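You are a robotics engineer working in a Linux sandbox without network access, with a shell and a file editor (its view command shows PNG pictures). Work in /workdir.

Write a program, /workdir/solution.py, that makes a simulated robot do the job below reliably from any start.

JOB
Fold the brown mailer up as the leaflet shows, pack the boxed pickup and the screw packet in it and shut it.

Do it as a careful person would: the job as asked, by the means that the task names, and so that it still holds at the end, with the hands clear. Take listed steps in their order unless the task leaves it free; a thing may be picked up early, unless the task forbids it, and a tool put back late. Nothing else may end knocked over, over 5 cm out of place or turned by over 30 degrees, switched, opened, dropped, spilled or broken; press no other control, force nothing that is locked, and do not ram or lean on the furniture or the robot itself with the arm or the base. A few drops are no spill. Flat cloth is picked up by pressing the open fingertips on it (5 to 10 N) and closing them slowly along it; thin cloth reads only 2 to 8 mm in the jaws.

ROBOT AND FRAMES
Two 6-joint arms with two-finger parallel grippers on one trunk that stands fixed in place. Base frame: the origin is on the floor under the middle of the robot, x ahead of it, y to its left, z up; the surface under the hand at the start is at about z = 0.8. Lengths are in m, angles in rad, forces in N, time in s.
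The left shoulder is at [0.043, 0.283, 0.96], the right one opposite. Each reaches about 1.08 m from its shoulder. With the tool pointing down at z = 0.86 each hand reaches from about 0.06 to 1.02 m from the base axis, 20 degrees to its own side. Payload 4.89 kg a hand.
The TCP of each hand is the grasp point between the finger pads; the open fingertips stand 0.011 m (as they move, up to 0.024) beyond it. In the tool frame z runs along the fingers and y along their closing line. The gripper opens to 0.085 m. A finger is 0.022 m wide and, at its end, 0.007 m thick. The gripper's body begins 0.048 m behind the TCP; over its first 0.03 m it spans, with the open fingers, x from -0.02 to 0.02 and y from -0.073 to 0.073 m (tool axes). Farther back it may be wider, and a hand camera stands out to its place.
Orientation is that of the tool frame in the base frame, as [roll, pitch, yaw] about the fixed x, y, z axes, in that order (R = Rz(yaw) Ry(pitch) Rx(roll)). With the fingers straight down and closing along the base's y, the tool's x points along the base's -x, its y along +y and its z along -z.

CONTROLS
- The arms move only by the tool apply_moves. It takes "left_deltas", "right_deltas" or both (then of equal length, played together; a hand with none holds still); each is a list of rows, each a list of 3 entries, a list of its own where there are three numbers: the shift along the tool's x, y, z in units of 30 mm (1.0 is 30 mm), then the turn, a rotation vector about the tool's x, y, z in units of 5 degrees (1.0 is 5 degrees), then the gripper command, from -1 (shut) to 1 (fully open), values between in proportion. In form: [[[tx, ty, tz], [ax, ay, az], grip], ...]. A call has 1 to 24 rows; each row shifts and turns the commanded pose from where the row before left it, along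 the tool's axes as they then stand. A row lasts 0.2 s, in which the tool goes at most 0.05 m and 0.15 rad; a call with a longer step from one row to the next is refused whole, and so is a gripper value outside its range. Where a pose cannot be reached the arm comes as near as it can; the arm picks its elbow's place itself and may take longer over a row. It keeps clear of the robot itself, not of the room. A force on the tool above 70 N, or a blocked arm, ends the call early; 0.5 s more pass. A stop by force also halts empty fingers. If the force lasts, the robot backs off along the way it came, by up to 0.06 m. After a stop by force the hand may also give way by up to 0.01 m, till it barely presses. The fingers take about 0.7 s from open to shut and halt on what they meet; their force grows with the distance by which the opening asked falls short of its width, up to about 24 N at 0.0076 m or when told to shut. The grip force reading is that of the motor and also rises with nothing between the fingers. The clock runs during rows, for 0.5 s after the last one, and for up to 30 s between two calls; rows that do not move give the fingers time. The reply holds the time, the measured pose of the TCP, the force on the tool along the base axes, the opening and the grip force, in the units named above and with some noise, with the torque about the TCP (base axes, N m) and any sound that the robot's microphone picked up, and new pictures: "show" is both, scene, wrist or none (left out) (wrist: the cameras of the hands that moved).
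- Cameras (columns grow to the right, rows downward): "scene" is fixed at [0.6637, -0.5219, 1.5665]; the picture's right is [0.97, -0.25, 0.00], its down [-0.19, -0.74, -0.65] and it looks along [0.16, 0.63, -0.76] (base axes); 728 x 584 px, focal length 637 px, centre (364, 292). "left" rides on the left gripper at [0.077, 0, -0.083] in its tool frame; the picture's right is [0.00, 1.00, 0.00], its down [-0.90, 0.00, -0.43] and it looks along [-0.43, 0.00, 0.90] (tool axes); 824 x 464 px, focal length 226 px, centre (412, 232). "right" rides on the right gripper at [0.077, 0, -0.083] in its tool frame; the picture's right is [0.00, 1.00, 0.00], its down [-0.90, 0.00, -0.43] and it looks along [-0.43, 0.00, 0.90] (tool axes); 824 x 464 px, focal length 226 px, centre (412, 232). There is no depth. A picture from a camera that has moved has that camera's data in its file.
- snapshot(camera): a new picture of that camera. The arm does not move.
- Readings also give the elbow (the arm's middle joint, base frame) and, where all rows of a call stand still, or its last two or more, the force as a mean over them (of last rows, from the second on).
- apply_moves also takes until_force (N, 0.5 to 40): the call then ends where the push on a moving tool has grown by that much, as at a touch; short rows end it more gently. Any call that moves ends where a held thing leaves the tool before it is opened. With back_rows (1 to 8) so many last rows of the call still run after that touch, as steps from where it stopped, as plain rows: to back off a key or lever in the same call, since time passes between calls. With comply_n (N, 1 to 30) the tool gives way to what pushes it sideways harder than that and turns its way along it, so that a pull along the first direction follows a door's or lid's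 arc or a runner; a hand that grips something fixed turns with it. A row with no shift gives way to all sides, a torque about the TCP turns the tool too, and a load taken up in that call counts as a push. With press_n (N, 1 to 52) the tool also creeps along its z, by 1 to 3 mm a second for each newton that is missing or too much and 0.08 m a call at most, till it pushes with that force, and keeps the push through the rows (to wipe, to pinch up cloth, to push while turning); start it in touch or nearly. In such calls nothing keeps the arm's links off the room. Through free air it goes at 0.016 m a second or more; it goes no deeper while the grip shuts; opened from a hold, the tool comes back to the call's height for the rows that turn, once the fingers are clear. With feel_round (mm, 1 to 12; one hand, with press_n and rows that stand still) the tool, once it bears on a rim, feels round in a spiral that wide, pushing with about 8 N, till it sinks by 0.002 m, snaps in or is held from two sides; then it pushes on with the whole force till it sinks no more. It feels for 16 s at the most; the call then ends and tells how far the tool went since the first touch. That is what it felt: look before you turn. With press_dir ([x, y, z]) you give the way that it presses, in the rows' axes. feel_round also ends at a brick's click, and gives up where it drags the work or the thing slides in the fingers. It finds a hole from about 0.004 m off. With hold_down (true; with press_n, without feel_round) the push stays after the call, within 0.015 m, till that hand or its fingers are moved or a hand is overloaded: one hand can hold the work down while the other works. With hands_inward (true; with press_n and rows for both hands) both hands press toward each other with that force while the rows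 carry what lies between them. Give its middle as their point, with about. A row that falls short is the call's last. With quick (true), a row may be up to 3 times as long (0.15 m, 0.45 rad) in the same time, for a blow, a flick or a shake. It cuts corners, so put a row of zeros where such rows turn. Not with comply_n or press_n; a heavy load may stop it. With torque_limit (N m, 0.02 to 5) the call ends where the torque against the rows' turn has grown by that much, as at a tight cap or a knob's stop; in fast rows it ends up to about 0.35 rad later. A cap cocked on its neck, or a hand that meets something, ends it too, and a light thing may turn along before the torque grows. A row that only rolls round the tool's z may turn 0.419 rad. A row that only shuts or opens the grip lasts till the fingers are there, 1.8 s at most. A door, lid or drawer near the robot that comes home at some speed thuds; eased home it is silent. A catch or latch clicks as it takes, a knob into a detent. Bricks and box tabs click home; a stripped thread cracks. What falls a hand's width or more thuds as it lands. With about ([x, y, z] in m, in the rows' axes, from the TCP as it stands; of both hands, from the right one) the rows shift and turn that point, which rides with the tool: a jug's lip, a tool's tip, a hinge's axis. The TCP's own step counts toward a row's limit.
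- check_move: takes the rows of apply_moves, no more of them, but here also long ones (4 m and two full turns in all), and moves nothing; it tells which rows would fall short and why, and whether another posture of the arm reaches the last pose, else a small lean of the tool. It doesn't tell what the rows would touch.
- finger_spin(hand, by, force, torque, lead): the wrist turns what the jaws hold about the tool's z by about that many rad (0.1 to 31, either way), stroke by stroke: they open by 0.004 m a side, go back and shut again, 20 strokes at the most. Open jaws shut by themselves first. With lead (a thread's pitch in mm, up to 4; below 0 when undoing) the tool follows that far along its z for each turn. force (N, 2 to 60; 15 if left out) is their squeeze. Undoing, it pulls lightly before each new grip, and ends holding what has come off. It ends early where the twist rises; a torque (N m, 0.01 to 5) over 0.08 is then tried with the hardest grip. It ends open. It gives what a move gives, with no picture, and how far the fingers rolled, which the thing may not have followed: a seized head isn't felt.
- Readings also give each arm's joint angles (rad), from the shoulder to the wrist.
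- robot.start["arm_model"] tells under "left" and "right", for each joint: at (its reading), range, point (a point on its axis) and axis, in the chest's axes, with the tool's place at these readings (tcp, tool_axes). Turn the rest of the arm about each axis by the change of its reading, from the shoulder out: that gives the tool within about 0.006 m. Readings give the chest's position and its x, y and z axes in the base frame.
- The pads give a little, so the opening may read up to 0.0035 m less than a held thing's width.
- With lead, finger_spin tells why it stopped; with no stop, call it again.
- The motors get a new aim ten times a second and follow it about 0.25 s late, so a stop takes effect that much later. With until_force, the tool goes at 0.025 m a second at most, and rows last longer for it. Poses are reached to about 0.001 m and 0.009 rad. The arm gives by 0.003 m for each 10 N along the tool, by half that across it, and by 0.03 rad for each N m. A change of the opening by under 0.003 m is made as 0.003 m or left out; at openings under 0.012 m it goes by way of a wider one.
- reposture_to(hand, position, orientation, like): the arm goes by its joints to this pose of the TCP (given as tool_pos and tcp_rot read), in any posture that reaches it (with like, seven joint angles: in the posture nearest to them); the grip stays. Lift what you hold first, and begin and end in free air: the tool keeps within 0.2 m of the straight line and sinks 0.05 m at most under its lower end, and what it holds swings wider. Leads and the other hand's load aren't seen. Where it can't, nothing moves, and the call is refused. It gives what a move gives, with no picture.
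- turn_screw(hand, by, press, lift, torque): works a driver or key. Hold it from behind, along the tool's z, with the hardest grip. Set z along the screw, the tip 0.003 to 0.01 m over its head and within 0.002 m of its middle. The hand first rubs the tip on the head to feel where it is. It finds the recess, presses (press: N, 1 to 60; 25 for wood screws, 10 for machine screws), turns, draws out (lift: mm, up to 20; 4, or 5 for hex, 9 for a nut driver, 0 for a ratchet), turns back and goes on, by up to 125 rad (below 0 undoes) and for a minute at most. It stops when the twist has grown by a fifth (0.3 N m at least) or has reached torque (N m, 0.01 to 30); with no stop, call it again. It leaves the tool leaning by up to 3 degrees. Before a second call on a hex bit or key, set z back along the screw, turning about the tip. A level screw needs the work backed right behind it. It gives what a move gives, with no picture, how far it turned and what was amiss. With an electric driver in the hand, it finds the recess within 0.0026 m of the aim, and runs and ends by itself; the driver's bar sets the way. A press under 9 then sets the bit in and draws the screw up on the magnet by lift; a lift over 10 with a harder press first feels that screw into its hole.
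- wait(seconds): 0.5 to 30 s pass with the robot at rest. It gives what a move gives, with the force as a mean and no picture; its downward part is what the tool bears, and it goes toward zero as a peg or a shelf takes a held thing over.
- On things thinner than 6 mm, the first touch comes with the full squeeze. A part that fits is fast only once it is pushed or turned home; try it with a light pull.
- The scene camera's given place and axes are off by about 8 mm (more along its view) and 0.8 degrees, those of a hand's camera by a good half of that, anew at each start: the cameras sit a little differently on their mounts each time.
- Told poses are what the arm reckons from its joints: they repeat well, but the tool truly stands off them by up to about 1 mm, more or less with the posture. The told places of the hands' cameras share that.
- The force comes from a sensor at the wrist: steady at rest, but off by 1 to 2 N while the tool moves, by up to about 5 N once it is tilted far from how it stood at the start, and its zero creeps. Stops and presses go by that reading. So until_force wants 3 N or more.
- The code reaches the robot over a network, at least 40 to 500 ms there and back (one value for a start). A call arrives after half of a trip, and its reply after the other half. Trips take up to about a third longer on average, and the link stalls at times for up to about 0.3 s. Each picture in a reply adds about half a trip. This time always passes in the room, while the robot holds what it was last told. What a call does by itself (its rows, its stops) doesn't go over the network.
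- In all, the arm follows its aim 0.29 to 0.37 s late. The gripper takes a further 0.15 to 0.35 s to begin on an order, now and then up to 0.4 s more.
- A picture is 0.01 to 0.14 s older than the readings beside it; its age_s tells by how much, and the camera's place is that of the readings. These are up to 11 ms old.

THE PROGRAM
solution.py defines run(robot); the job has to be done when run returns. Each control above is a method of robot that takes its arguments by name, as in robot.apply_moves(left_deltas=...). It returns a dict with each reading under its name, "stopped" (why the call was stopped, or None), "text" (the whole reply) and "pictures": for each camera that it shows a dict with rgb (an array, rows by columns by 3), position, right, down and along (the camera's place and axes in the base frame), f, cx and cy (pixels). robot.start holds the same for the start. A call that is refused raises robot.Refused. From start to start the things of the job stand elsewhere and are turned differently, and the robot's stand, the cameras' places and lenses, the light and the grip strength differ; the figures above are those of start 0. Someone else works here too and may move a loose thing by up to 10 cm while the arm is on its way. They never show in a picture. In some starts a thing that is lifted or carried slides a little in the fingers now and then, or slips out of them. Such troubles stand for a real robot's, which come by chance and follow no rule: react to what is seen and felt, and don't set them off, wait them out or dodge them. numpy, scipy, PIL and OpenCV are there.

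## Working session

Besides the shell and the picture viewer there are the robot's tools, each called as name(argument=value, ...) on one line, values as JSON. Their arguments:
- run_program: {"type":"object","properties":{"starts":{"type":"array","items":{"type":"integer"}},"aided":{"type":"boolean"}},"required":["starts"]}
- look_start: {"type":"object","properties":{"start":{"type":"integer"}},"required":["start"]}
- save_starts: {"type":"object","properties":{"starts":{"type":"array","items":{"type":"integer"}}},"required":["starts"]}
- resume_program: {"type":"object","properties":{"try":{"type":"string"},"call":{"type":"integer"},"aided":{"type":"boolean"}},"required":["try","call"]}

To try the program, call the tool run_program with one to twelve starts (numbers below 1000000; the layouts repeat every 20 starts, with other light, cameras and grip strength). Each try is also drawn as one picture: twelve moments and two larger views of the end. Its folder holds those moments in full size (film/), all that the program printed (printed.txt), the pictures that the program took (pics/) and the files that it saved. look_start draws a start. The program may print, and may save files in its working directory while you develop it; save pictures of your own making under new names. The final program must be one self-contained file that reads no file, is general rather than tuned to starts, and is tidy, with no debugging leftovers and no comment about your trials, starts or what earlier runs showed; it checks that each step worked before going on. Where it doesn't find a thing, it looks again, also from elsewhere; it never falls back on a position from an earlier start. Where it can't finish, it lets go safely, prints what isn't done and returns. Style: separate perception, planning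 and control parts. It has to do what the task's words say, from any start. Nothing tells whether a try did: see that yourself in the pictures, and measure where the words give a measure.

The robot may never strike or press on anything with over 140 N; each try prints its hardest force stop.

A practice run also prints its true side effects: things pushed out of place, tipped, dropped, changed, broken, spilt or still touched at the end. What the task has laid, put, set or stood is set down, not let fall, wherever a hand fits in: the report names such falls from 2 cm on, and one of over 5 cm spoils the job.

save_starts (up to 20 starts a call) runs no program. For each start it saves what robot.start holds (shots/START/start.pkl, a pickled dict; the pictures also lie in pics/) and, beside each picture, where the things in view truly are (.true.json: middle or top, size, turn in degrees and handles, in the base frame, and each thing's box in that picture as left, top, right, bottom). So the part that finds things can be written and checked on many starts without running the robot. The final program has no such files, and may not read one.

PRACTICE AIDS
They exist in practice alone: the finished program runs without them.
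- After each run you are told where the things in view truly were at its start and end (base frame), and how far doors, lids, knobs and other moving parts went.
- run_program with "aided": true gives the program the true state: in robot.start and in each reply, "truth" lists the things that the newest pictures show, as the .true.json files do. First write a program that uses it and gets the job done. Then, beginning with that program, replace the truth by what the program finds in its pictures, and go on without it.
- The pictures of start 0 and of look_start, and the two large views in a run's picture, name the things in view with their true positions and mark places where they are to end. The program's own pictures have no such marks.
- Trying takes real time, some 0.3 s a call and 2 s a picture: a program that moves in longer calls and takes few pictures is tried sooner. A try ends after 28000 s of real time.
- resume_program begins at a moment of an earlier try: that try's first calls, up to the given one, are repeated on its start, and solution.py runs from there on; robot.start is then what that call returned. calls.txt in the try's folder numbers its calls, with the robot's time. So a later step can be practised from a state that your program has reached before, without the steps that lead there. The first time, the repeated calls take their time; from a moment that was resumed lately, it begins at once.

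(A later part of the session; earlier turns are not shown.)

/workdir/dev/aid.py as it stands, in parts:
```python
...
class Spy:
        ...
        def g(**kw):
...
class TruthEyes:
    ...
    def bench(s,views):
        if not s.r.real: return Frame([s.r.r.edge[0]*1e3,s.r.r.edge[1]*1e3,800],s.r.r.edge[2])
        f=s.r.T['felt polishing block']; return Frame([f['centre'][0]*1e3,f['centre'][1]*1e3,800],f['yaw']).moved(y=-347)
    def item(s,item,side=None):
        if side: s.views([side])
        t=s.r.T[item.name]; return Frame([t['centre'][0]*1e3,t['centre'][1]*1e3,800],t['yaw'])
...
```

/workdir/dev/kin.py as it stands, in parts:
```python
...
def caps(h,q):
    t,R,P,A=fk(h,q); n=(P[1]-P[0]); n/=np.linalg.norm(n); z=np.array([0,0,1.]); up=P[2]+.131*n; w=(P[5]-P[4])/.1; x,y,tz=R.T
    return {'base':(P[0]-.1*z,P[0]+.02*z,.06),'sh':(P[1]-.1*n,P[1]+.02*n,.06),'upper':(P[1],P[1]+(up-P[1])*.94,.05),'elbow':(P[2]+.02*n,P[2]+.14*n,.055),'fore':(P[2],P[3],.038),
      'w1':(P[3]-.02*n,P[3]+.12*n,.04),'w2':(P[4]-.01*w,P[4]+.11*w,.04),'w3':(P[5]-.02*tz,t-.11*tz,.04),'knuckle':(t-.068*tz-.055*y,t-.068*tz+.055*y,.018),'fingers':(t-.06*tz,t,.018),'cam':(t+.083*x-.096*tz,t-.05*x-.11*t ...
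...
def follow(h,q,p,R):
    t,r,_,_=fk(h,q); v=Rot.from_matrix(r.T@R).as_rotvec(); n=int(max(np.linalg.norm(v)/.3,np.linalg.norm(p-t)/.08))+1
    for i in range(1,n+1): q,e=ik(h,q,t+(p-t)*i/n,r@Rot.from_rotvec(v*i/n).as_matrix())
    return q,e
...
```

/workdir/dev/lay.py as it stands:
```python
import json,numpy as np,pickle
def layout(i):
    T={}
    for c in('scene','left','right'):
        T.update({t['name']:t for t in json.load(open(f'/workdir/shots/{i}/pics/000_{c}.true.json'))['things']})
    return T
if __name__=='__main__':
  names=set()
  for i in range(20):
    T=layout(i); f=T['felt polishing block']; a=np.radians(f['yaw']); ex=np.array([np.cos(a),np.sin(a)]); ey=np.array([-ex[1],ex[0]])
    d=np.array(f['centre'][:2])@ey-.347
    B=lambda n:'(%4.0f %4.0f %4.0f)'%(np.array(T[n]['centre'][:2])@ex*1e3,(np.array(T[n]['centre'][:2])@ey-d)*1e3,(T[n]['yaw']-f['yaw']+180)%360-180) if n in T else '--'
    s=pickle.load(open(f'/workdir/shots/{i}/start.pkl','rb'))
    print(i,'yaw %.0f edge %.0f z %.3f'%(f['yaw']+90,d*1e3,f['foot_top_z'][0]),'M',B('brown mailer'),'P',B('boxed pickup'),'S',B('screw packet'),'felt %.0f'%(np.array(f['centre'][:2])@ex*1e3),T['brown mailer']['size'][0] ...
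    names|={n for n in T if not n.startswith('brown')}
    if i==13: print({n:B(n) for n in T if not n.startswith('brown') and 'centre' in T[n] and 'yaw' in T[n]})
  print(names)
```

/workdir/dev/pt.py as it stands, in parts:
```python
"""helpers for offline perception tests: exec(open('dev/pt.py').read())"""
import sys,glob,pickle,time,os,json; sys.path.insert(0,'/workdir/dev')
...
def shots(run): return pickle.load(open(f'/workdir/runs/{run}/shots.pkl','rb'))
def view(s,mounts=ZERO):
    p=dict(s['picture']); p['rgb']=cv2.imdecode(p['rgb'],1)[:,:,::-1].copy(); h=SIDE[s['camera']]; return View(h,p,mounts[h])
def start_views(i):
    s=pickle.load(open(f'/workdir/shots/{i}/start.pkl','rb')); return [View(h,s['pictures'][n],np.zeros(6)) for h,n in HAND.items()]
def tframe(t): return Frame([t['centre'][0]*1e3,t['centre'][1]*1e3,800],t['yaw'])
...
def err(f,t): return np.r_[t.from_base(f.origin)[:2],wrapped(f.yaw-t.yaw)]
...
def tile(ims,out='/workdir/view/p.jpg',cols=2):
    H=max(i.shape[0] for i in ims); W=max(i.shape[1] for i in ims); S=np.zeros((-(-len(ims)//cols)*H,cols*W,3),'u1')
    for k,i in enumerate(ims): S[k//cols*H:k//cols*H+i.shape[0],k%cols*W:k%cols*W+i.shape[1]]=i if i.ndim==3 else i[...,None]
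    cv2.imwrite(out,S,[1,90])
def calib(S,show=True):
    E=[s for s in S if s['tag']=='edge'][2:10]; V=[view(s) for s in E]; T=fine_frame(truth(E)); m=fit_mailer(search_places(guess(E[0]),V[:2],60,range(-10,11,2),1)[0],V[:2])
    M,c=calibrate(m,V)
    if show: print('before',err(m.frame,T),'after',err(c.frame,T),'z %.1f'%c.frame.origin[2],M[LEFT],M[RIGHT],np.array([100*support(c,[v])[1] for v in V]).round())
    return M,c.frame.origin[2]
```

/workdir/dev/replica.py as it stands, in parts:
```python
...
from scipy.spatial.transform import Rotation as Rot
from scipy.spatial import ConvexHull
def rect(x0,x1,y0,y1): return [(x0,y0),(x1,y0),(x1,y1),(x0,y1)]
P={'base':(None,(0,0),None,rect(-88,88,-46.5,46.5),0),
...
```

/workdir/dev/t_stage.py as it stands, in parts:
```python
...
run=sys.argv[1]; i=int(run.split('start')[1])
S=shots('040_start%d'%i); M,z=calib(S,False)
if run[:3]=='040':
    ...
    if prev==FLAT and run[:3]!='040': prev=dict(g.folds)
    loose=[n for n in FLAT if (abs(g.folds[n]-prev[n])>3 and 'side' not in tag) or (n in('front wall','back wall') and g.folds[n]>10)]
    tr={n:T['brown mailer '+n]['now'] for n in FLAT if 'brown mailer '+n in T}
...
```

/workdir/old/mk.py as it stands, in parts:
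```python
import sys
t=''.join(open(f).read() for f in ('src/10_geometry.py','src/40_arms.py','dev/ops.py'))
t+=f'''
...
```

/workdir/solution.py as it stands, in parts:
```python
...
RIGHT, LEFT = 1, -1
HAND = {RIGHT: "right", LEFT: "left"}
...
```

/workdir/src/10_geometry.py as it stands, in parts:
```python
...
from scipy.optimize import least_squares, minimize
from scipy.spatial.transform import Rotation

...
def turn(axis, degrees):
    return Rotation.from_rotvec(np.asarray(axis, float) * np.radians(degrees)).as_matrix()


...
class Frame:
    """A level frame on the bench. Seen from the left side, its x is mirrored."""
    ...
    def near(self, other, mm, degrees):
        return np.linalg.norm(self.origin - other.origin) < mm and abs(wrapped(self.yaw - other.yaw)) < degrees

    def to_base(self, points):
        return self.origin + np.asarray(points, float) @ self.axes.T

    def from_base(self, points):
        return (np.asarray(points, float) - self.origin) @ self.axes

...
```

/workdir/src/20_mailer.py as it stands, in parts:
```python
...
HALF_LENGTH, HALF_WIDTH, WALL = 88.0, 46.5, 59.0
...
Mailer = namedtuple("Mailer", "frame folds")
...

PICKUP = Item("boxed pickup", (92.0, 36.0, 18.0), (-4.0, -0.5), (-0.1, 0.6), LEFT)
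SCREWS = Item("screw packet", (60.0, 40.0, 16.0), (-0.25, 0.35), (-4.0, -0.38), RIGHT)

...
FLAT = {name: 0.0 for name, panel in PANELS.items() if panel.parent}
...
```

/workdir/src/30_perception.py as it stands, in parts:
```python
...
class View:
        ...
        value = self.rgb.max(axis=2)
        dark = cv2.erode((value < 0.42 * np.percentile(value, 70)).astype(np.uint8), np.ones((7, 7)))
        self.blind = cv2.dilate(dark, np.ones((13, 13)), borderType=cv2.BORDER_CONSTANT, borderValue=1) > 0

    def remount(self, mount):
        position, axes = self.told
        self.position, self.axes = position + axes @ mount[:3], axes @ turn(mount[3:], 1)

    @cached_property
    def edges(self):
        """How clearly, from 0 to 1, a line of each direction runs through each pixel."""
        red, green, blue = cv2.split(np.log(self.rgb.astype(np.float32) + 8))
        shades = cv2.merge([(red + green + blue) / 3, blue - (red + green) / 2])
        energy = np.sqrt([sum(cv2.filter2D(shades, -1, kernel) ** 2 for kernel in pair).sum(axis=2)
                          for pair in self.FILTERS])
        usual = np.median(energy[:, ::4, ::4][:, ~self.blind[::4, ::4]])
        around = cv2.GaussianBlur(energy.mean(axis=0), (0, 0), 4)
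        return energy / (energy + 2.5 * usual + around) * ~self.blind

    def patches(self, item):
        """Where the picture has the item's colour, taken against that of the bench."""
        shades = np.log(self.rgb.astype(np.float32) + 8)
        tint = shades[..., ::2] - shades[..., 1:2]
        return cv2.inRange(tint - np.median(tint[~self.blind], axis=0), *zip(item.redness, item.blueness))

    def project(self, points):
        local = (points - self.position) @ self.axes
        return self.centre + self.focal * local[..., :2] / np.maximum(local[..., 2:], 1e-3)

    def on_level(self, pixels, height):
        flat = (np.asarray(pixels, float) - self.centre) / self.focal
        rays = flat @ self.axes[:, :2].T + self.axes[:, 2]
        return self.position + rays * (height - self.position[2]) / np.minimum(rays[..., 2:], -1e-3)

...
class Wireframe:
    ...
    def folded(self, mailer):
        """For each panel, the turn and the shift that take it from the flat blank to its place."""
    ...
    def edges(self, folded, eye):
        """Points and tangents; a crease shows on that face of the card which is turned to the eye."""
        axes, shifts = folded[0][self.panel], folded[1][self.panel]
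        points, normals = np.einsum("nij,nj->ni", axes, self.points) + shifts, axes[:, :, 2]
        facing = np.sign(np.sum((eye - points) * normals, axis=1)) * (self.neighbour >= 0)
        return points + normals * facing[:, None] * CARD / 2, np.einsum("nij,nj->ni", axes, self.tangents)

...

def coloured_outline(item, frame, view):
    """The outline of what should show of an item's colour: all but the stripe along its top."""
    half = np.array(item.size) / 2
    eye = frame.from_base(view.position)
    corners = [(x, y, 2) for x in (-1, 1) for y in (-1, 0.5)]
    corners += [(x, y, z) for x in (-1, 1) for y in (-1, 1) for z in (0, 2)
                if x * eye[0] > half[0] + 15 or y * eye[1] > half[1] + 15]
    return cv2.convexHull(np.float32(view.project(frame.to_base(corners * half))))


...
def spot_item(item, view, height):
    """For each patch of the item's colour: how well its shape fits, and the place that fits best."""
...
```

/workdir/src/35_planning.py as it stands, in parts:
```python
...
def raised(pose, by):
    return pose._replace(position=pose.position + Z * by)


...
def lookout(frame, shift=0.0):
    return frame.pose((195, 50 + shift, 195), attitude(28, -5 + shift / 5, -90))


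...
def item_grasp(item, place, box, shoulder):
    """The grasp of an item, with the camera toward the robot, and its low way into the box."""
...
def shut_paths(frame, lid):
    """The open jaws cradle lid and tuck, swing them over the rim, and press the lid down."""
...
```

```bash
cd /workdir && cat > /tmp/b.py <<'E'
exec(open('dev/pt.py').read()); import kin
print({t[:150] if 'short' not in t else '' for _,t in kin._out[:20]},[t[:260] for _,t in kin._out if 'short' in t][:1])
ims=[]
for i in (0,2,4,14,17,9,3,12):
    T=layout(i)
    for v in start_views(i):
      for it in(PICKUP,SCREWS):
        for s,fr in spot_item(it,v,800):
            d=np.hypot(*err(fr,tframe(T[it.name]))[:2])
            if (s>.72 and d>30) or (s<.85 and d<30):
                u=v.project(fr.origin).astype(int); im=cv2.getRectSubPix(v.rgb[:,:,::-1].copy(),(70,50),u.tolist()); m=cv2.getRectSubPix(v.patches(it),(70,50),u.tolist())
                im=cv2.resize(np.vstack([im,np.dstack([m]*3)]),None,fx=2.5,fy=2.5); cv2.putText(im,'%d %.2f %.0f'%(i,s,d),(2,140),0,.5,(0,255,0)); ims.append(im)
tile(ims,cols=7)
for i in(1,3,14):
    S=shots('040_start%d'%i); M,z=calib(S,False); T=layout(i)
    for k,s in enumerate([s for s in S if s['tag']=='survey'][2:]+[s for s in S if s['tag']=='pack1'][:2]+[s for s in S if s['tag']=='pack2'][:2]):
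        v=view(s,M); o=[]
        for it in(PICKUP,SCREWS):
            for sc,fr in spot_item(it,v,z):
                d=err(fr,tframe(T[it.name])); d[2]=(d[2]+90)%180-90
                if sc>.6:o.append('%s%.0f%s'%(it.name[0],sc*100,d.round().astype(int) if np.hypot(*d[:2])<30 else '!'))
        print(i,s['tag'],*o)
E
python3 /tmp/b.py
```

```text
{'', 'every row is in reach'} ["left hand would fall short: row 1 (row 1: the arm would meet the robot's body; short by 0.02 m and 0.07 rad; no clear posture reaches the last pose from here; it does with the tool turned by [-0.052, 0.506, 0.14] rad about the base axes)"]
1 survey b82[ -2   0 -10] b76! s94[-1 -2 -1]
1 survey b81[ 1 -1  4] b77! b74! s94[-2 -2  4]
1 pack1 b89[1 0 0]
1 pack1 b81[0 1 0]
1 pack2 s94[0 0 1]
1 pack2 s98[ 0  0 -1] s68!
3 survey b76[-1 -1 -6] b81! s92[ 0 -2 -1]
3 survey b65[ 9 -2  3] s94[-2 -1  1] s66!
3 pack1 b84[-2 -8  0] s68!
3 pack1 b92[-1  1 -1]
3 pack2 s91[ 0 -1  0] s71!
3 pack2 s71! s94[ 0 -1  0]
14 survey b87[ 3 -4 -6] s91[ 1 -2 -5] s65!
14 survey b79[0 2 1] s93[-1 -1  8]
14 pack1 b82[ 1 -8  0]
14 pack1 b95[0 1 0]
14 pack2 s93[0 0 0] s63!
14 pack2 s70! s99[0 0 0]
```

View /workdir/view/p.jpg

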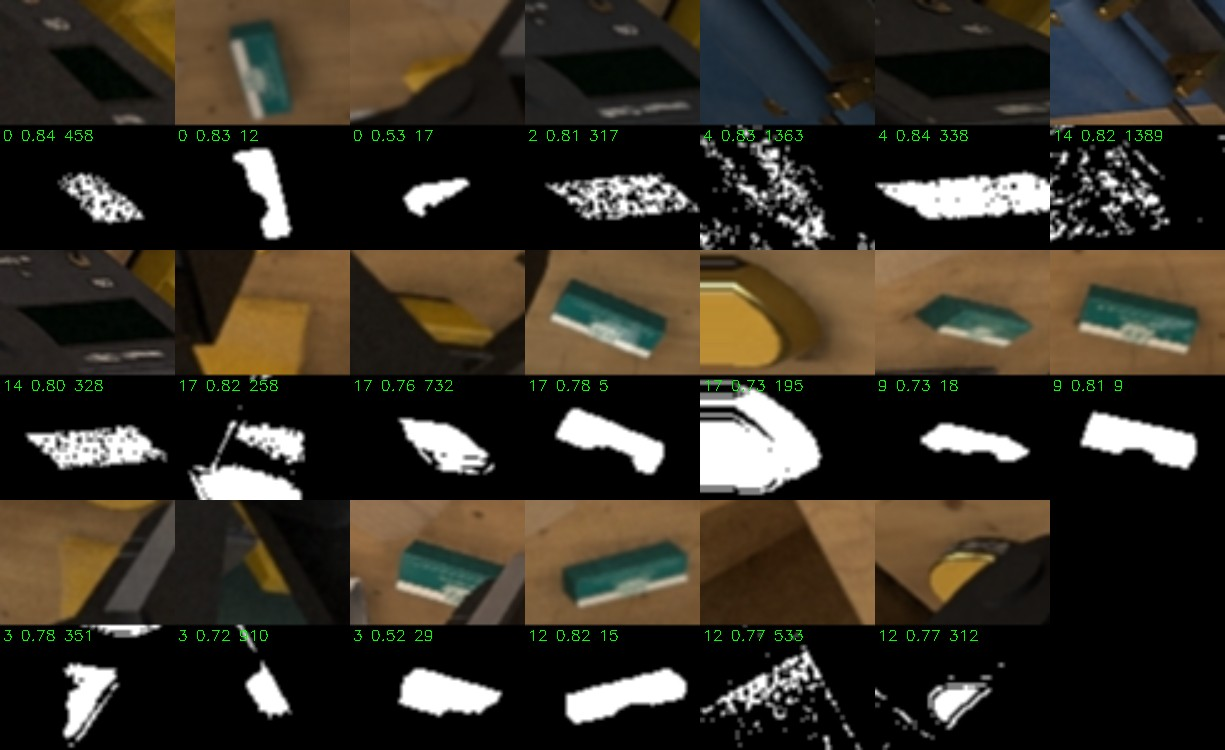

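```bash
cd /workdir && python3 - <<'E'
p='src/30_perception.py'; t=open(p).read()
a=t.index('        shades = np.log(self.rgb.astype(np.float32) + 8)\n        tint'); b=t.index('    def project')
t=t[:a]+'''        red, green, blue = cv2.split(np.log(self.rgb.astype(np.float32) + 8))
        tint = cv2.merge([red - green, blue - green, green])
        return cv2.inRange(tint - np.median(tint[~self.blind], axis=0), *zip(item.redness, item.blueness, (-1.15, 4)))

'''+t[b:]
open(p,'w').write(t)
p='src/20_mailer.py'; t=open(p).read()
t=t.replace('(-4.0, -0.5), (-0.1, 0.6)','(-4.0, -0.5), (-0.1, 0.45)'); open(p,'w').write(t)
E
cat > /tmp/b.py <<'E'
exec(open('dev/pt.py').read())
ims=[]
for i in(1,3,14):
    S=shots('040_start%d'%i); M,z=calib(S,False); T=layout(i)
    for k,s in enumerate([s for s in S if s['tag']=='survey'][3:]+[s for s in S if s['tag']=='pack1'][:2]):
        v=view(s,M); it=PICKUP; sc,fr=max(spot_item(it,v,z),key=lambda e:e[0]); u=v.project(fr.origin+9*Z).astype(int)
        im=v.rgb[:,:,::-1].copy(); im[v.patches(it)>0,2]=200; im=cv2.resize(im,None,fx=2,fy=2); cv2.polylines(im,[(coloured_outline(it,fr,v)*2+.5).round().astype(int)],True,(0,255,0))
        im=cv2.getRectSubPix(im,(170,280),(u*2).tolist()); cv2.putText(im,'%d %.2f'%(i,sc),(2,14),0,.5,(0,255,0)); ims.append(im)
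tile(ims,cols=9)
E
python3 /tmp/b.py
```

```text
(no output)
```

View /workdir/view/p.jpg

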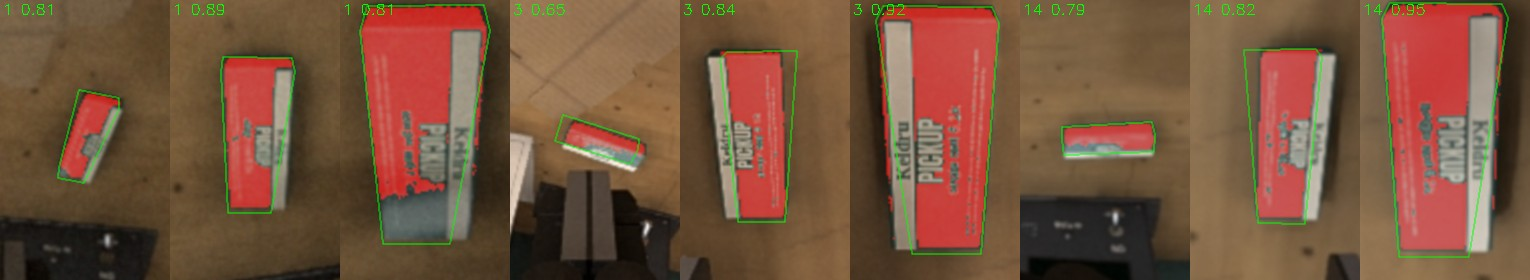

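```bash
cd /workdir && python3 - <<'E'
p='src/30_perception.py'; t=open(p).read()
a=t.index('    def patches'); b=t.index('    def project')
t=t[:a]+'''    @cached_property
    def tint(self):
        """Redness, blueness and brightness, taken against those of the bench."""
        red, green, blue = cv2.split(np.log(self.rgb.astype(np.float32) + 8))
        tint = cv2.merge([red - green, blue - green, green])
        return tint - np.median(tint[~self.blind], axis=0)

    def patches(self, item):
        return cv2.inRange(self.tint, *zip(item.redness, item.blueness, (-1.15, 4)))

'''+t[b:]
a=t.index('def coloured_outline')
t=t[:a]+'''def beyond_outline(item, frame, view, pixels):
    """How far each pixel lies outside the outline that the item would have at this place."""
    corners = np.array([(x, y, z) for x in (-0.5, 0.5) for y in (-0.5, 0.5) for z in (0, 1)]) * item.size
    sides = ConvexHull(view.project(frame.to_base(corners))).equations
    return (sides[:, :2] @ pixels.T + sides[:, 2:]).max(axis=0)


def fit_item(item, view, likeness, near):
    """How clearly the item stands out at the place near here that fits best, and that place."""
    size = view.focal * item.size[0] / np.linalg.norm(near - view.position)
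    pixels = np.argwhere(np.ones_like(likeness))[:, ::-1]
    pixels = pixels[np.linalg.norm(pixels - view.project(near), axis=1) < size]
    values = likeness[pixels[:, 1], pixels[:, 0]]

    def frame(place):
        return Frame(near + (*place[:2], 0), place[2])

    def misfit(place):
        return -values @ np.clip(0.5 - beyond_outline(item, frame(place), view, pixels) / 2, 0, 1)

    start = min((yaw * Z for yaw in range(0, 180, 10)), key=misfit)
    best = frame(minimize(misfit, start, method="Nelder-Mead",
                          options={"initial_simplex": start + 5 * np.eye(4, 3), "maxfev": 90}).x)
    outside = beyond_outline(item, best, view, pixels)
    within, around = values[outside < -0.5], values[(outside > 2) & (outside < 4 + size / 10)]
    return (within.sum() / (len(within) + 5) - np.maximum(around, 0).sum() / (len(around) + 5)), best


def spot_item(item, view, height):
    """A fit for each patch of the item's colour that is about its size and within the arms' range."""
    coloured = view.patches(item)
    likeness = np.where(coloured, 1.0, np.clip(10 * np.hypot(*cv2.split(view.tint)[:2]) - 2.2, -1, 0.6))
    _, _, boxes, middles = cv2.connectedComponentsWithStats(cv2.morphologyEx(coloured, cv2.MORPH_CLOSE, np.ones((3, 3))))
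    for area, middle in zip(boxes[1:, cv2.CC_STAT_AREA], middles[1:]):
        near, *beside = view.on_level(middle + np.eye(3, 2, -1), height + item.size[2] / 2)
        share = area * np.linalg.norm(np.cross(*(beside - near))) / (item.size[0] * item.size[1])
        if 0.3 < share < 2.5 and np.hypot(*near[:2]) < 1150 and np.linalg.norm(near - view.position) < 750:
            yield fit_item(item, view, likeness, np.array([*near[:2], height]))

'''
open(p,'w').write(t)
p='src/10_geometry.py'; t=open(p).read()
t=t.replace('from scipy.spatial.transform','from scipy.spatial import ConvexHull\nfrom scipy.spatial.transform'); open(p,'w').write(t)
E
cat > dev/t_item.py <<'E'
exec(open('dev/pt.py').read())
def rep(v,T,z):
    o=[]
    for it in(PICKUP,SCREWS):
        for sc,fr in spot_item(it,v,z):
            d=err(fr,tframe(T[it.name])); d[2]=(d[2]+90)%180-90
            if sc>.35 or np.hypot(*d[:2])<30:o.append('%s%.0f%s'%(it.name[0],sc*100,str(d.round().astype(int).tolist()).replace(' ','') if np.hypot(*d[:2])<30 else '!'))
    return o
for i in range(20): print(i,*[re.sub(r'\[.*,','[',e) for v in start_views(i) for e in rep(v,layout(i),800)],end='; ')
for i in(1,3,14):
    S=shots('040_start%d'%i); M,z=calib(S,False); T=layout(i); print()
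    for k,s in enumerate([s for s in S if s['tag']=='survey'][2:]+[s for s in S if s['tag']=='pack1'][:2]+[s for s in S if s['tag']=='pack2'][:2]):
        t0=time.time(); print(*rep(view(s,M),T,z),end=' | ')
print(time.time()-t0)
E
python3 dev/t_item.py
```

```text
0 b88[0] s85[-6] b36! b84[1] s56[-1]; 1 b92[-1] s88[-2] b81[0] s91[0] s46!; 2 b87[-2] b87[-1] s84[1] s66! s37! b85[0] s84[-10]; 3 s91[-2] s54! b58[-2] s94[0]; 4 s88[-2] b87[0] s88[-2]; 5 s87[-1] s66!; 6 b84[2] s97[1] s54! b81[1] s74[-1]; 7 b88[0] s65! s90[1] b76[0] s84[1]; 8 b87[1] s54[-1] b36! s82!; 9 b87[0] s92[-3]; 10 b87[0] s87[4] b41! b86[0]; 11 b86[1] s94[0] s39! b85[0]; 12 s97[-5] b35! b87[1]; 13 b42[-16] s83[1]; 14 s82[-4]; 15 b89[-1] s93[-1] s67! s37! s57! b81[-1] s95[-3]; 16 b84[-1] s80[2] b82[0] s90[-2]; 17 b45[6] s92[-2] s53! b41! b84[0] s77[1]; 18 s97[3] s36! b86[0] s54[-2]; 19 b88[-1] s89[-1] b81[1] s90[1]; 
b87[0,0,0] s96[0,-2,-2] | b82[0,0,0] s95[-2,-2,0] | b84[-1,0,0] | b81[-1,0,0] | s89[0,-1,1] s64! | s78[0,0,0] | 
b80[0,-1,-2] s94[0,-2,-2] | b80[-1,0,-1] s86[-2,-1,1] | b83[-1,0,0] s36! | b84[-1,0,0] | s79[0,-1,0] s65! | s95! s82[0,-1,0] | 
b91[2,-2,-1] s73[0,-4,2] | b84[0,0,1] s91[-1,-3,-1] | b82[-1,0,0] s90! | b82[0,0,0] | s68[0,-1,0] | s91! s70[0,-1,0] | 0.08262777328491211
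```

```bash
cd /workdir && cat > /tmp/b.py <<'E'
exec(open('dev/pt.py').read())
ims=[]
def add(v,it,p,lab):
    u=v.project(p).astype(int); L=np.where(v.patches(it), 1.0, np.clip(10 * np.hypot(*cv2.split(v.tint)[:2]) - 2.2, -1, 0.6)); m=((L+1)*127*(.7+.3*(L==1))).astype('u1')
    im=np.vstack([cv2.getRectSubPix(a,(130,100),u.tolist()) for a in(v.rgb[:,:,::-1].copy(),np.dstack([m]*3))]); im=cv2.resize(im,None,fx=1.3,fy=1.3); cv2.putText(im,lab,(2,14),0,.45,(0,255,0)); ims.append(im)
for i in(5,14):
    for v in start_views(i): p=tframe(layout(i)[PICKUP.name]).origin; add(v,PICKUP,p,'%d d%.0f'%(i,np.linalg.norm(p-v.position)))
for v in start_views(8):
    for sc,fr in spot_item(SCREWS,v,800):
        if sc>.5: add(v,SCREWS,fr.origin,'8 %.2f'%sc)
for i in(3,14):
    S=shots('040_start%d'%i)
    for s in [s for s in S if s['tag']=='pack1'][:1]+[s for s in S if s['tag']=='pack2'][:2]:
        v=view(s)
        for sc,fr in spot_item(SCREWS,v,800):
            if sc>.5: add(v,SCREWS,fr.origin,'%d %.2f'%(i,sc))
tile(ims,cols=8)
E
python3 /tmp/b.py
```

```text
(no output)
```

View /workdir/view/p.jpg

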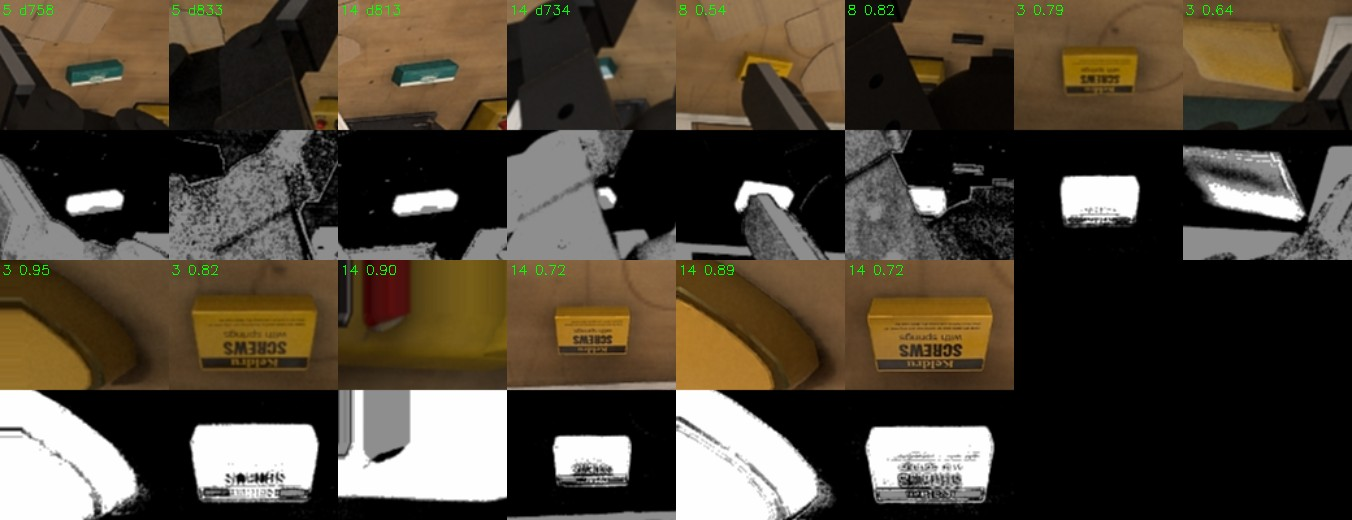

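```bash
cd /workdir && python3 - <<'E'
p='src/30_perception.py'; t=open(p).read()
a=t.index('def spot_item')
t=t[:a]+'''def spot_item(item, view, height):
    """A fit for each whole patch of the item's colour that is about its size and not far off."""
    coloured = cv2.morphologyEx(view.patches(item), cv2.MORPH_CLOSE, np.ones((3, 3)))
    unlike_bench = np.clip(10 * np.linalg.norm(view.tint * (1, 1, 0.2), axis=2) - 2.2, -1, 0.6)
    count, labels = cv2.connectedComponents(coloured)
    for label in np.setdiff1d(range(1, count), np.concatenate([labels[0], labels[-1], labels[:, 0], labels[:, -1]])):
        pixels = np.argwhere(labels == label)[:, ::-1]
        near, *beside = view.on_level(pixels.mean(axis=0) + np.eye(3, 2, -1), height + item.size[2] / 2)
        share = len(pixels) * np.linalg.norm(np.cross(*(beside - near))) / (item.size[0] * item.size[1])
        if 0.25 < share < 2.5 and np.hypot(*near[:2]) < 1150 and np.linalg.norm(near - view.position) < 750:
            yield fit_item(item, view, np.where(coloured, 1.0, unlike_bench), np.array([*near[:2], height]))


def lies_in(item, box, view):
    """Whether the item's colour shows low down between the walls of the box."""
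    pixels = np.argwhere(view.patches(item))[:, ::-1]
    points = box.from_base(view.on_level(pixels, box.origin[2] + 28))
    return np.all(abs(points[:, :2]) < (HALF_LENGTH, HALF_WIDTH), axis=1).sum() > 80

'''
open(p,'w').write(t)
p='src/20_mailer.py'; t=open(p).read()
t=t.replace('(-4.0, -0.38)','(-4.0, -0.48)'); open(p,'w').write(t)
E
python3 dev/t_item.py
```

```text
0 b88[0] s85[-6] b36! b84[1] s65[-4]; 1 b91[-2] s96[-2] b82[0] s89[0] s49! s41!; 2 b86[-2] b87[-1] s85[2] s48! s45! b85[0] s88[-10]; 3 s93[-2] s36! b58[-2] s97[-1]; 4 s92[-2] b87[0] s89[-2]; 5 s38! s98[-2]; 6 b84[2] s97[1] s47! b81[1] s76[-2]; 7 b88[0] s53! s94[1] s55! s65! b76[0] s90[1]; 8 b87[1] s59[0] s73!; 9 b87[0] s91[-2]; 10 b87[0] s97[4] b42! b87[0]; 11 b87[1] s98[0] b85[0]; 12 s97[-5] b37! b87[1]; 13 b43[-16] s98[1] s42! s44!; 14 s91[-4]; 15 b89[-1] s95[0] s52! s58! b81[-1] s94[-2]; 16 b84[-1] s92[2] s41! s44! b82[0] s84[-2]; 17 b44[9] s91[-2] b84[0] s77[1]; 18 s94[3] b86[0] s62[-2]; 19 b88[-1] s88[-1] s43! b82[1] s92[1]; 
b87[-1,0,-1] s97[0,-2,-2] | b82[0,0,0] s94[-3,-3,0] | b84[-1,0,0] | b81[-1,0,0] | s94[0,-1,0] s51! | s86[0,0,-1] | 
b82[1,-1,-2] s93[0,-2,-2] | b81[-1,0,0] s91[-2,-1,1] | b84[-1,0,0] | b85[-1,0,0] | s84[0,-1,0] s63! | s86[0,-1,0] | 
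b91[2,-2,-1] s86[0,-3,2] | b84[0,0,1] s86[-1,-3,-1] | b83[-1,0,0] | b81[0,1,0] | s76[0,0,-1] | s77[0,-1,1] | 0.11399102210998535
```

```bash
cd /workdir && cat > /tmp/b.py <<'E'
exec(open('dev/pt.py').read()); import kin
f=Frame([510,0,800],-90); m=Mailer(f,{**FLAT,'front wall':90,'back wall':90,'lid':-30}); P=WIREFRAME.edges(WIREFRAME.folded(m),Z)[0]; P=P[P[:,2]>865][::2]/1e3
def gap(side,poses):
    h=HAND[side]; q=kin.Q0[h]; w=(9,)
    for k,(a,b) in enumerate(zip(poses,poses[1:])):
        v=Rotation.from_matrix(a.axes.T@b.axes).as_rotvec(degrees=True)
        for s in np.linspace(0,1,5):
            q,e=kin.follow(h,q,(a.position+(b.position-a.position)*s)/1e3,a.axes@turn(v,s))
            for n,(p0,p1,r) in kin.caps(h,q).items():
                u=p1-p0; t=np.clip((P-p0)@u/(u@u),0,1); w=min(w,(np.linalg.norm(P-p0-t[:,None]*u,axis=1).min()-r,k,n))
    return '%.0f %d %s'%(w[0]*1e3,*w[1:])
sh={RIGHT:np.array([43,-283,0]),LEFT:np.array([43,283,0])}
for i in range(20):
    T=layout(i); o=[]
    for it in(PICKUP,SCREWS):
      for dx in(0,-90):
        pl=tframe(T[it.name]); pl.origin[0]+=dx; g,w=item_grasp(it,pl,f,sh[it.hand]); home=(sh[it.hand]-pl.origin)*(1,1,0)
        o.append(gap(it.hand,[g._replace(position=g.position+130*Z+40*home/np.linalg.norm(home)),raised(g,40),g,raised(g,40),w[0],w[1]]))
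    print(i,o)
E
python3 /tmp/b.py
```

```text
0 ['91 4 fingers', '91 4 fingers', '33 4 knuckle', '33 4 knuckle']
1 ['91 4 fingers', '38 1 knuckle', '33 4 knuckle', '33 4 knuckle']
2 ['91 4 fingers', '91 4 fingers', '33 4 knuckle', '30 0 knuckle']
3 ['71 4 cam', '70 4 cam', '33 4 knuckle', '6 1 cam']
4 ['65 4 cam', '43 1 cam', '33 4 knuckle', '33 4 knuckle']
5 ['76 4 cam', '77 4 cam', '33 4 knuckle', '33 4 knuckle']
6 ['53 0 cam', '-12 1 cam', '33 4 knuckle', '33 4 knuckle']
7 ['79 4 cam', '49 1 knuckle', '33 4 knuckle', '33 4 knuckle']
8 ['68 4 cam', '53 0 knuckle', '33 4 knuckle', '33 4 knuckle']
9 ['75 4 cam', '76 4 cam', '33 4 knuckle', '33 4 knuckle']
10 ['82 4 cam', '83 4 cam', '33 4 knuckle', '33 4 knuckle']
11 ['69 1 w2', '23 0 cam', '33 4 knuckle', '33 4 knuckle']
12 ['73 4 cam', '72 4 cam', '33 4 knuckle', '33 4 knuckle']
13 ['70 1 w2', '11 0 cam', '33 4 knuckle', '33 4 knuckle']
14 ['69 4 cam', '69 4 cam', '33 4 knuckle', '33 4 knuckle']
15 ['69 4 cam', '70 4 cam', '6 1 w2', '-38 1 w2']
16 ['68 4 cam', '40 0 knuckle', '33 4 knuckle', '33 4 knuckle']
17 ['72 4 cam', '70 3 cam', '33 4 knuckle', '33 4 knuckle']
18 ['92 4 fingers', '92 4 fingers', '33 4 knuckle', '32 1 w2']
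19 ['81 4 cam', '82 4 cam', '33 4 knuckle', '33 4 knuckle']
```

```bash
cd /workdir && grep -h "left the tool" runs/0[234]*/printed.txt | cut -c1-170 | tail -22; grep -h "heard" runs/04*/printed.txt | sed 's/^ *> [0-9]* //' | sort | uniq -c | sort -rn | head; grep -h "row " runs/0*/printed.txt | grep -v "left the tool" | sed 's/.*\(stopped\|row\)/\1/; s/[0-9.]\+/N/g' | sort | uniq -c | sort -rn | head -8
```

```text
   > 160 stopped in row 5 (right hand): the held thing left the tool; the commanded pose is now the measured one
<run_path>.Trouble: stopped in row 5 (right hand): the held thing left the tool; the commanded pose is now the measured one
   > 28 stopped in row 10 (right hand): the held thing left the tool; the commanded pose is now the measured one
   > 28 stopped in row 7 (right hand): the held thing left the tool; the commanded pose is now the measured one
   > 14 stopped in row 1 (right hand): the held thing left the tool; the commanded pose is now the measured one
   > 27 stopped in row 11 (right hand): the held thing left the tool; the commanded pose is now the measured one
   > 10 stopped in row 5 (left hand): the held thing left the tool; the commanded pose is now the measured one
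Trouble('stopped in row 5 (left hand): the held thing left the tool; the commanded pose is now the measured one') [('run', 389), ('pack1', 383), ('fetch', 380), ('move', 
   > 80 stopped in row 10 (right hand): the held thing left the tool; the commanded pose is now the measured one
   > 211 sideR stopped in row 5 (right hand): the held thing left the tool; the commanded pose is now the measured one
   > 243 sideL stopped in row 5 (left hand): the held thing left the tool; the commanded pose is now the measured one
   > 191 sideR stopped in row 13 (right hand): the held thing left the tool; the commanded pose is now the measured one
   > 219 sideL stopped in row 3 (left hand): the held thing left the tool; the commanded pose is now the measured one
   > 226 sideL stopped in row 3 (left hand): the held thing left the tool; the commanded pose is now the measured one
   > 301 flaps stopped in row 7 (left hand): the held thing left the tool; the commanded pose is now the measured one
   > 305 flaps stopped in row 3 (left hand): the held thing left the tool; the commanded pose is now the measured one
   > 222 sideR stopped in row 9 (right hand): the held thing left the tool; the commanded pose is now the measured one
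   > 254 sideL stopped in row 13 (left hand): the held thing left the tool; the commanded pose is now the measured one
   > 243 sideR stopped in row 13 (right hand): the held thing left the tool; the commanded pose is now the measured one
   > 240 sideR stopped in row 7 (right hand): the held thing left the tool; the commanded pose is now the measured one
      3 sideL heard: click
      2 sideR heard: click
      1     seated #315  L[2 0 3]w0 R[0 0 4]w3 (['heard: click'],) 
      1     seated #255  rwt=85 riw=94 L[-2  2  4]w3 R[0 1 7]w0 (['heard: click'],) 
      1     locked #309  lwt=81 liw=99 L[-1  0  9]w10 R[-1  1  4]w3 (['heard: click'],) 
      1     locked #249  rwt=82 riw=99 L[0 1 5]w3 R[-2  1 -2]w11 (['heard: click'],) 
      5 row N (right hand): the force on the tool passed its limit at N N (the reading
      4 row's line, as far along as the tool got
      3 row's line, as far along as the tool got"]
      2 row N: the arm can't take that pose from this posture; short by N m and N rad)
      1 row N: the arm would meet the robot's body; short by N m and N rad)") [('lift_back', N), ('move', N), ('move_both', N)]
      1 row N: the arm would meet the robot's body; short by N m and N rad)
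      1 row N: the arm would meet the robot's body; s
      1 row N: joint N at its end (N is at the shoulder); short by N m and N rad)') [('shut_lid', N), ('travel', N), ('move_both', N)]
```

```bash
cd /workdir && grep "at its end\|flaps stopped" runs/0*/printed.txt | cut -c1-260; cat > /tmp/b.py <<'E'
exec(open('dev/pt.py').read()); import kin
np.set_printoptions(precision=2)
print(kin.M['right']['range'].T)
for x,yaw in((510,-90),(510,-80),(510,-100),(540,-90),(497,-67)):
    f=Frame([x,0,800],yaw); c,s,p=shut_paths(f,-30 if x!=497 else -12); q=kin.Q0['right']; Q=[]
    for P in [lookout(f),raised(c[0],1045-c[0].position[2]),raised(c[0],40)]+c+s+p:
        q,e=kin.follow('right',q,P.position/1e3,P.axes); Q.append(q)
    print(x,yaw,Q[1],np.min(Q,0),np.max(Q,0))
E
python3 /tmp/b.py; grep -n "shut\|flaps" runs/040_start14/printed.txt | cut -c1-200; tail -5 runs/040_start14/calls.txt | cut -c1-250
```

```text
runs/033_start13/printed.txt:   > 4 left hand out of reach, approached as far as the arm can: row 11 (row 11: joint 3 at its end (1 is at the shoulder); short by 0.02 m and 0.052 rad)
runs/033_start13/printed.txt:Trouble('left hand out of reach, approached as far as the arm can: row 11 (row 11: joint 3 at its end (1 is at the shoulder); short by 0.02 m and 0.052 rad)') [('run', 387), ('pack1', 381), ('fetch', 374), ('move', 102), ('move_bot
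runs/040_start14/printed.txt:   > 301 flaps stopped in row 7 (left hand): the held thing left the tool; the commanded pose is now the measured one
runs/040_start14/printed.txt:   > 305 flaps stopped in row 3 (left hand): the held thing left the tool; the commanded pose is now the measured one
runs/040_start14/printed.txt:   > 317 shut right hand out of reach, approached as far as the arm can: row 15 (row 15: joint 3 at its end (1 is at the sho
runs/040_start14/printed.txt:FAILED shut Trouble('right hand out of reach, approached as far as the arm can: row 15 (row 15: joint 3 at its end (1 is at the shoulder); short by 0.016 m and 0.105 rad)') [('shut_lid', 777), ('travel', 506), ('move_both', 429)]
[[-2.97 -1.66  0.    0.03 -1.15 -2.97 -3.05]
 [ 2.97  1.95  0.    2.86  4.76  2.97  3.05]]
510 -90 [0.26 0.88 0.61 0.7  1.03 1.76] [-0.07  0.03  0.61  0.7   1.03 -0.08] [0.55 0.88 2.3  3.36 1.54 2.03]
510 -80 [0.31 1.09 0.19 0.45 1.12 1.67] [-0.05  0.16  0.19  0.45  1.08 -0.25] [0.47 1.09 2.33 3.34 1.39 1.82]
510 -100 [0.2  0.74 0.88 0.88 0.95 1.87] [-0.08 -0.09  0.88  0.88  0.94  0.1 ] [0.62 0.76 2.26 3.32 1.69 2.24]
540 -90 [0.25 1.02 0.34 0.57 1.04 1.75] [-0.07  0.1   0.34  0.57  1.04 -0.08] [0.51 1.02 2.24 3.33 1.52 2.01]
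497 -67 [0.39 1.   0.36 0.49 1.23 1.56] [ 0.01  0.21  0.36  0.49  1.09 -0.45] [0.39 1.   2.36 3.26 1.23 1.56]
20:   > 301 flaps stopped in row 7 (left hand): the held thing left the tool; the commanded pose is now the measured one
21:   > 305 flaps stopped in row 3 (left hand): the held thing left the tool; the commanded pose is now the measured one
22:flaps #316 d(-50 -26 21) bw=76 l=-12 tf=70 rlw=30 low=48 llw=-81
23:   > 317 shut right hand out of reach, approached as far as the arm can: row 15 (row 15: joint 3 at its end (1 is at the sho
24:FAILED shut Trouble('right hand out of reach, approached as far as the arm can: row 15 (row 15: joint 3 at its end (1 is at the shoulder); short by 0.016 m and 0.105 rad)') [('shut_lid', 777), ('tr
315 729.2 s snapshot
316 729.5 s snapshot
317 733.3 s apply_moves
318 733.5 s snapshot
319 733.9 s snapshot
```

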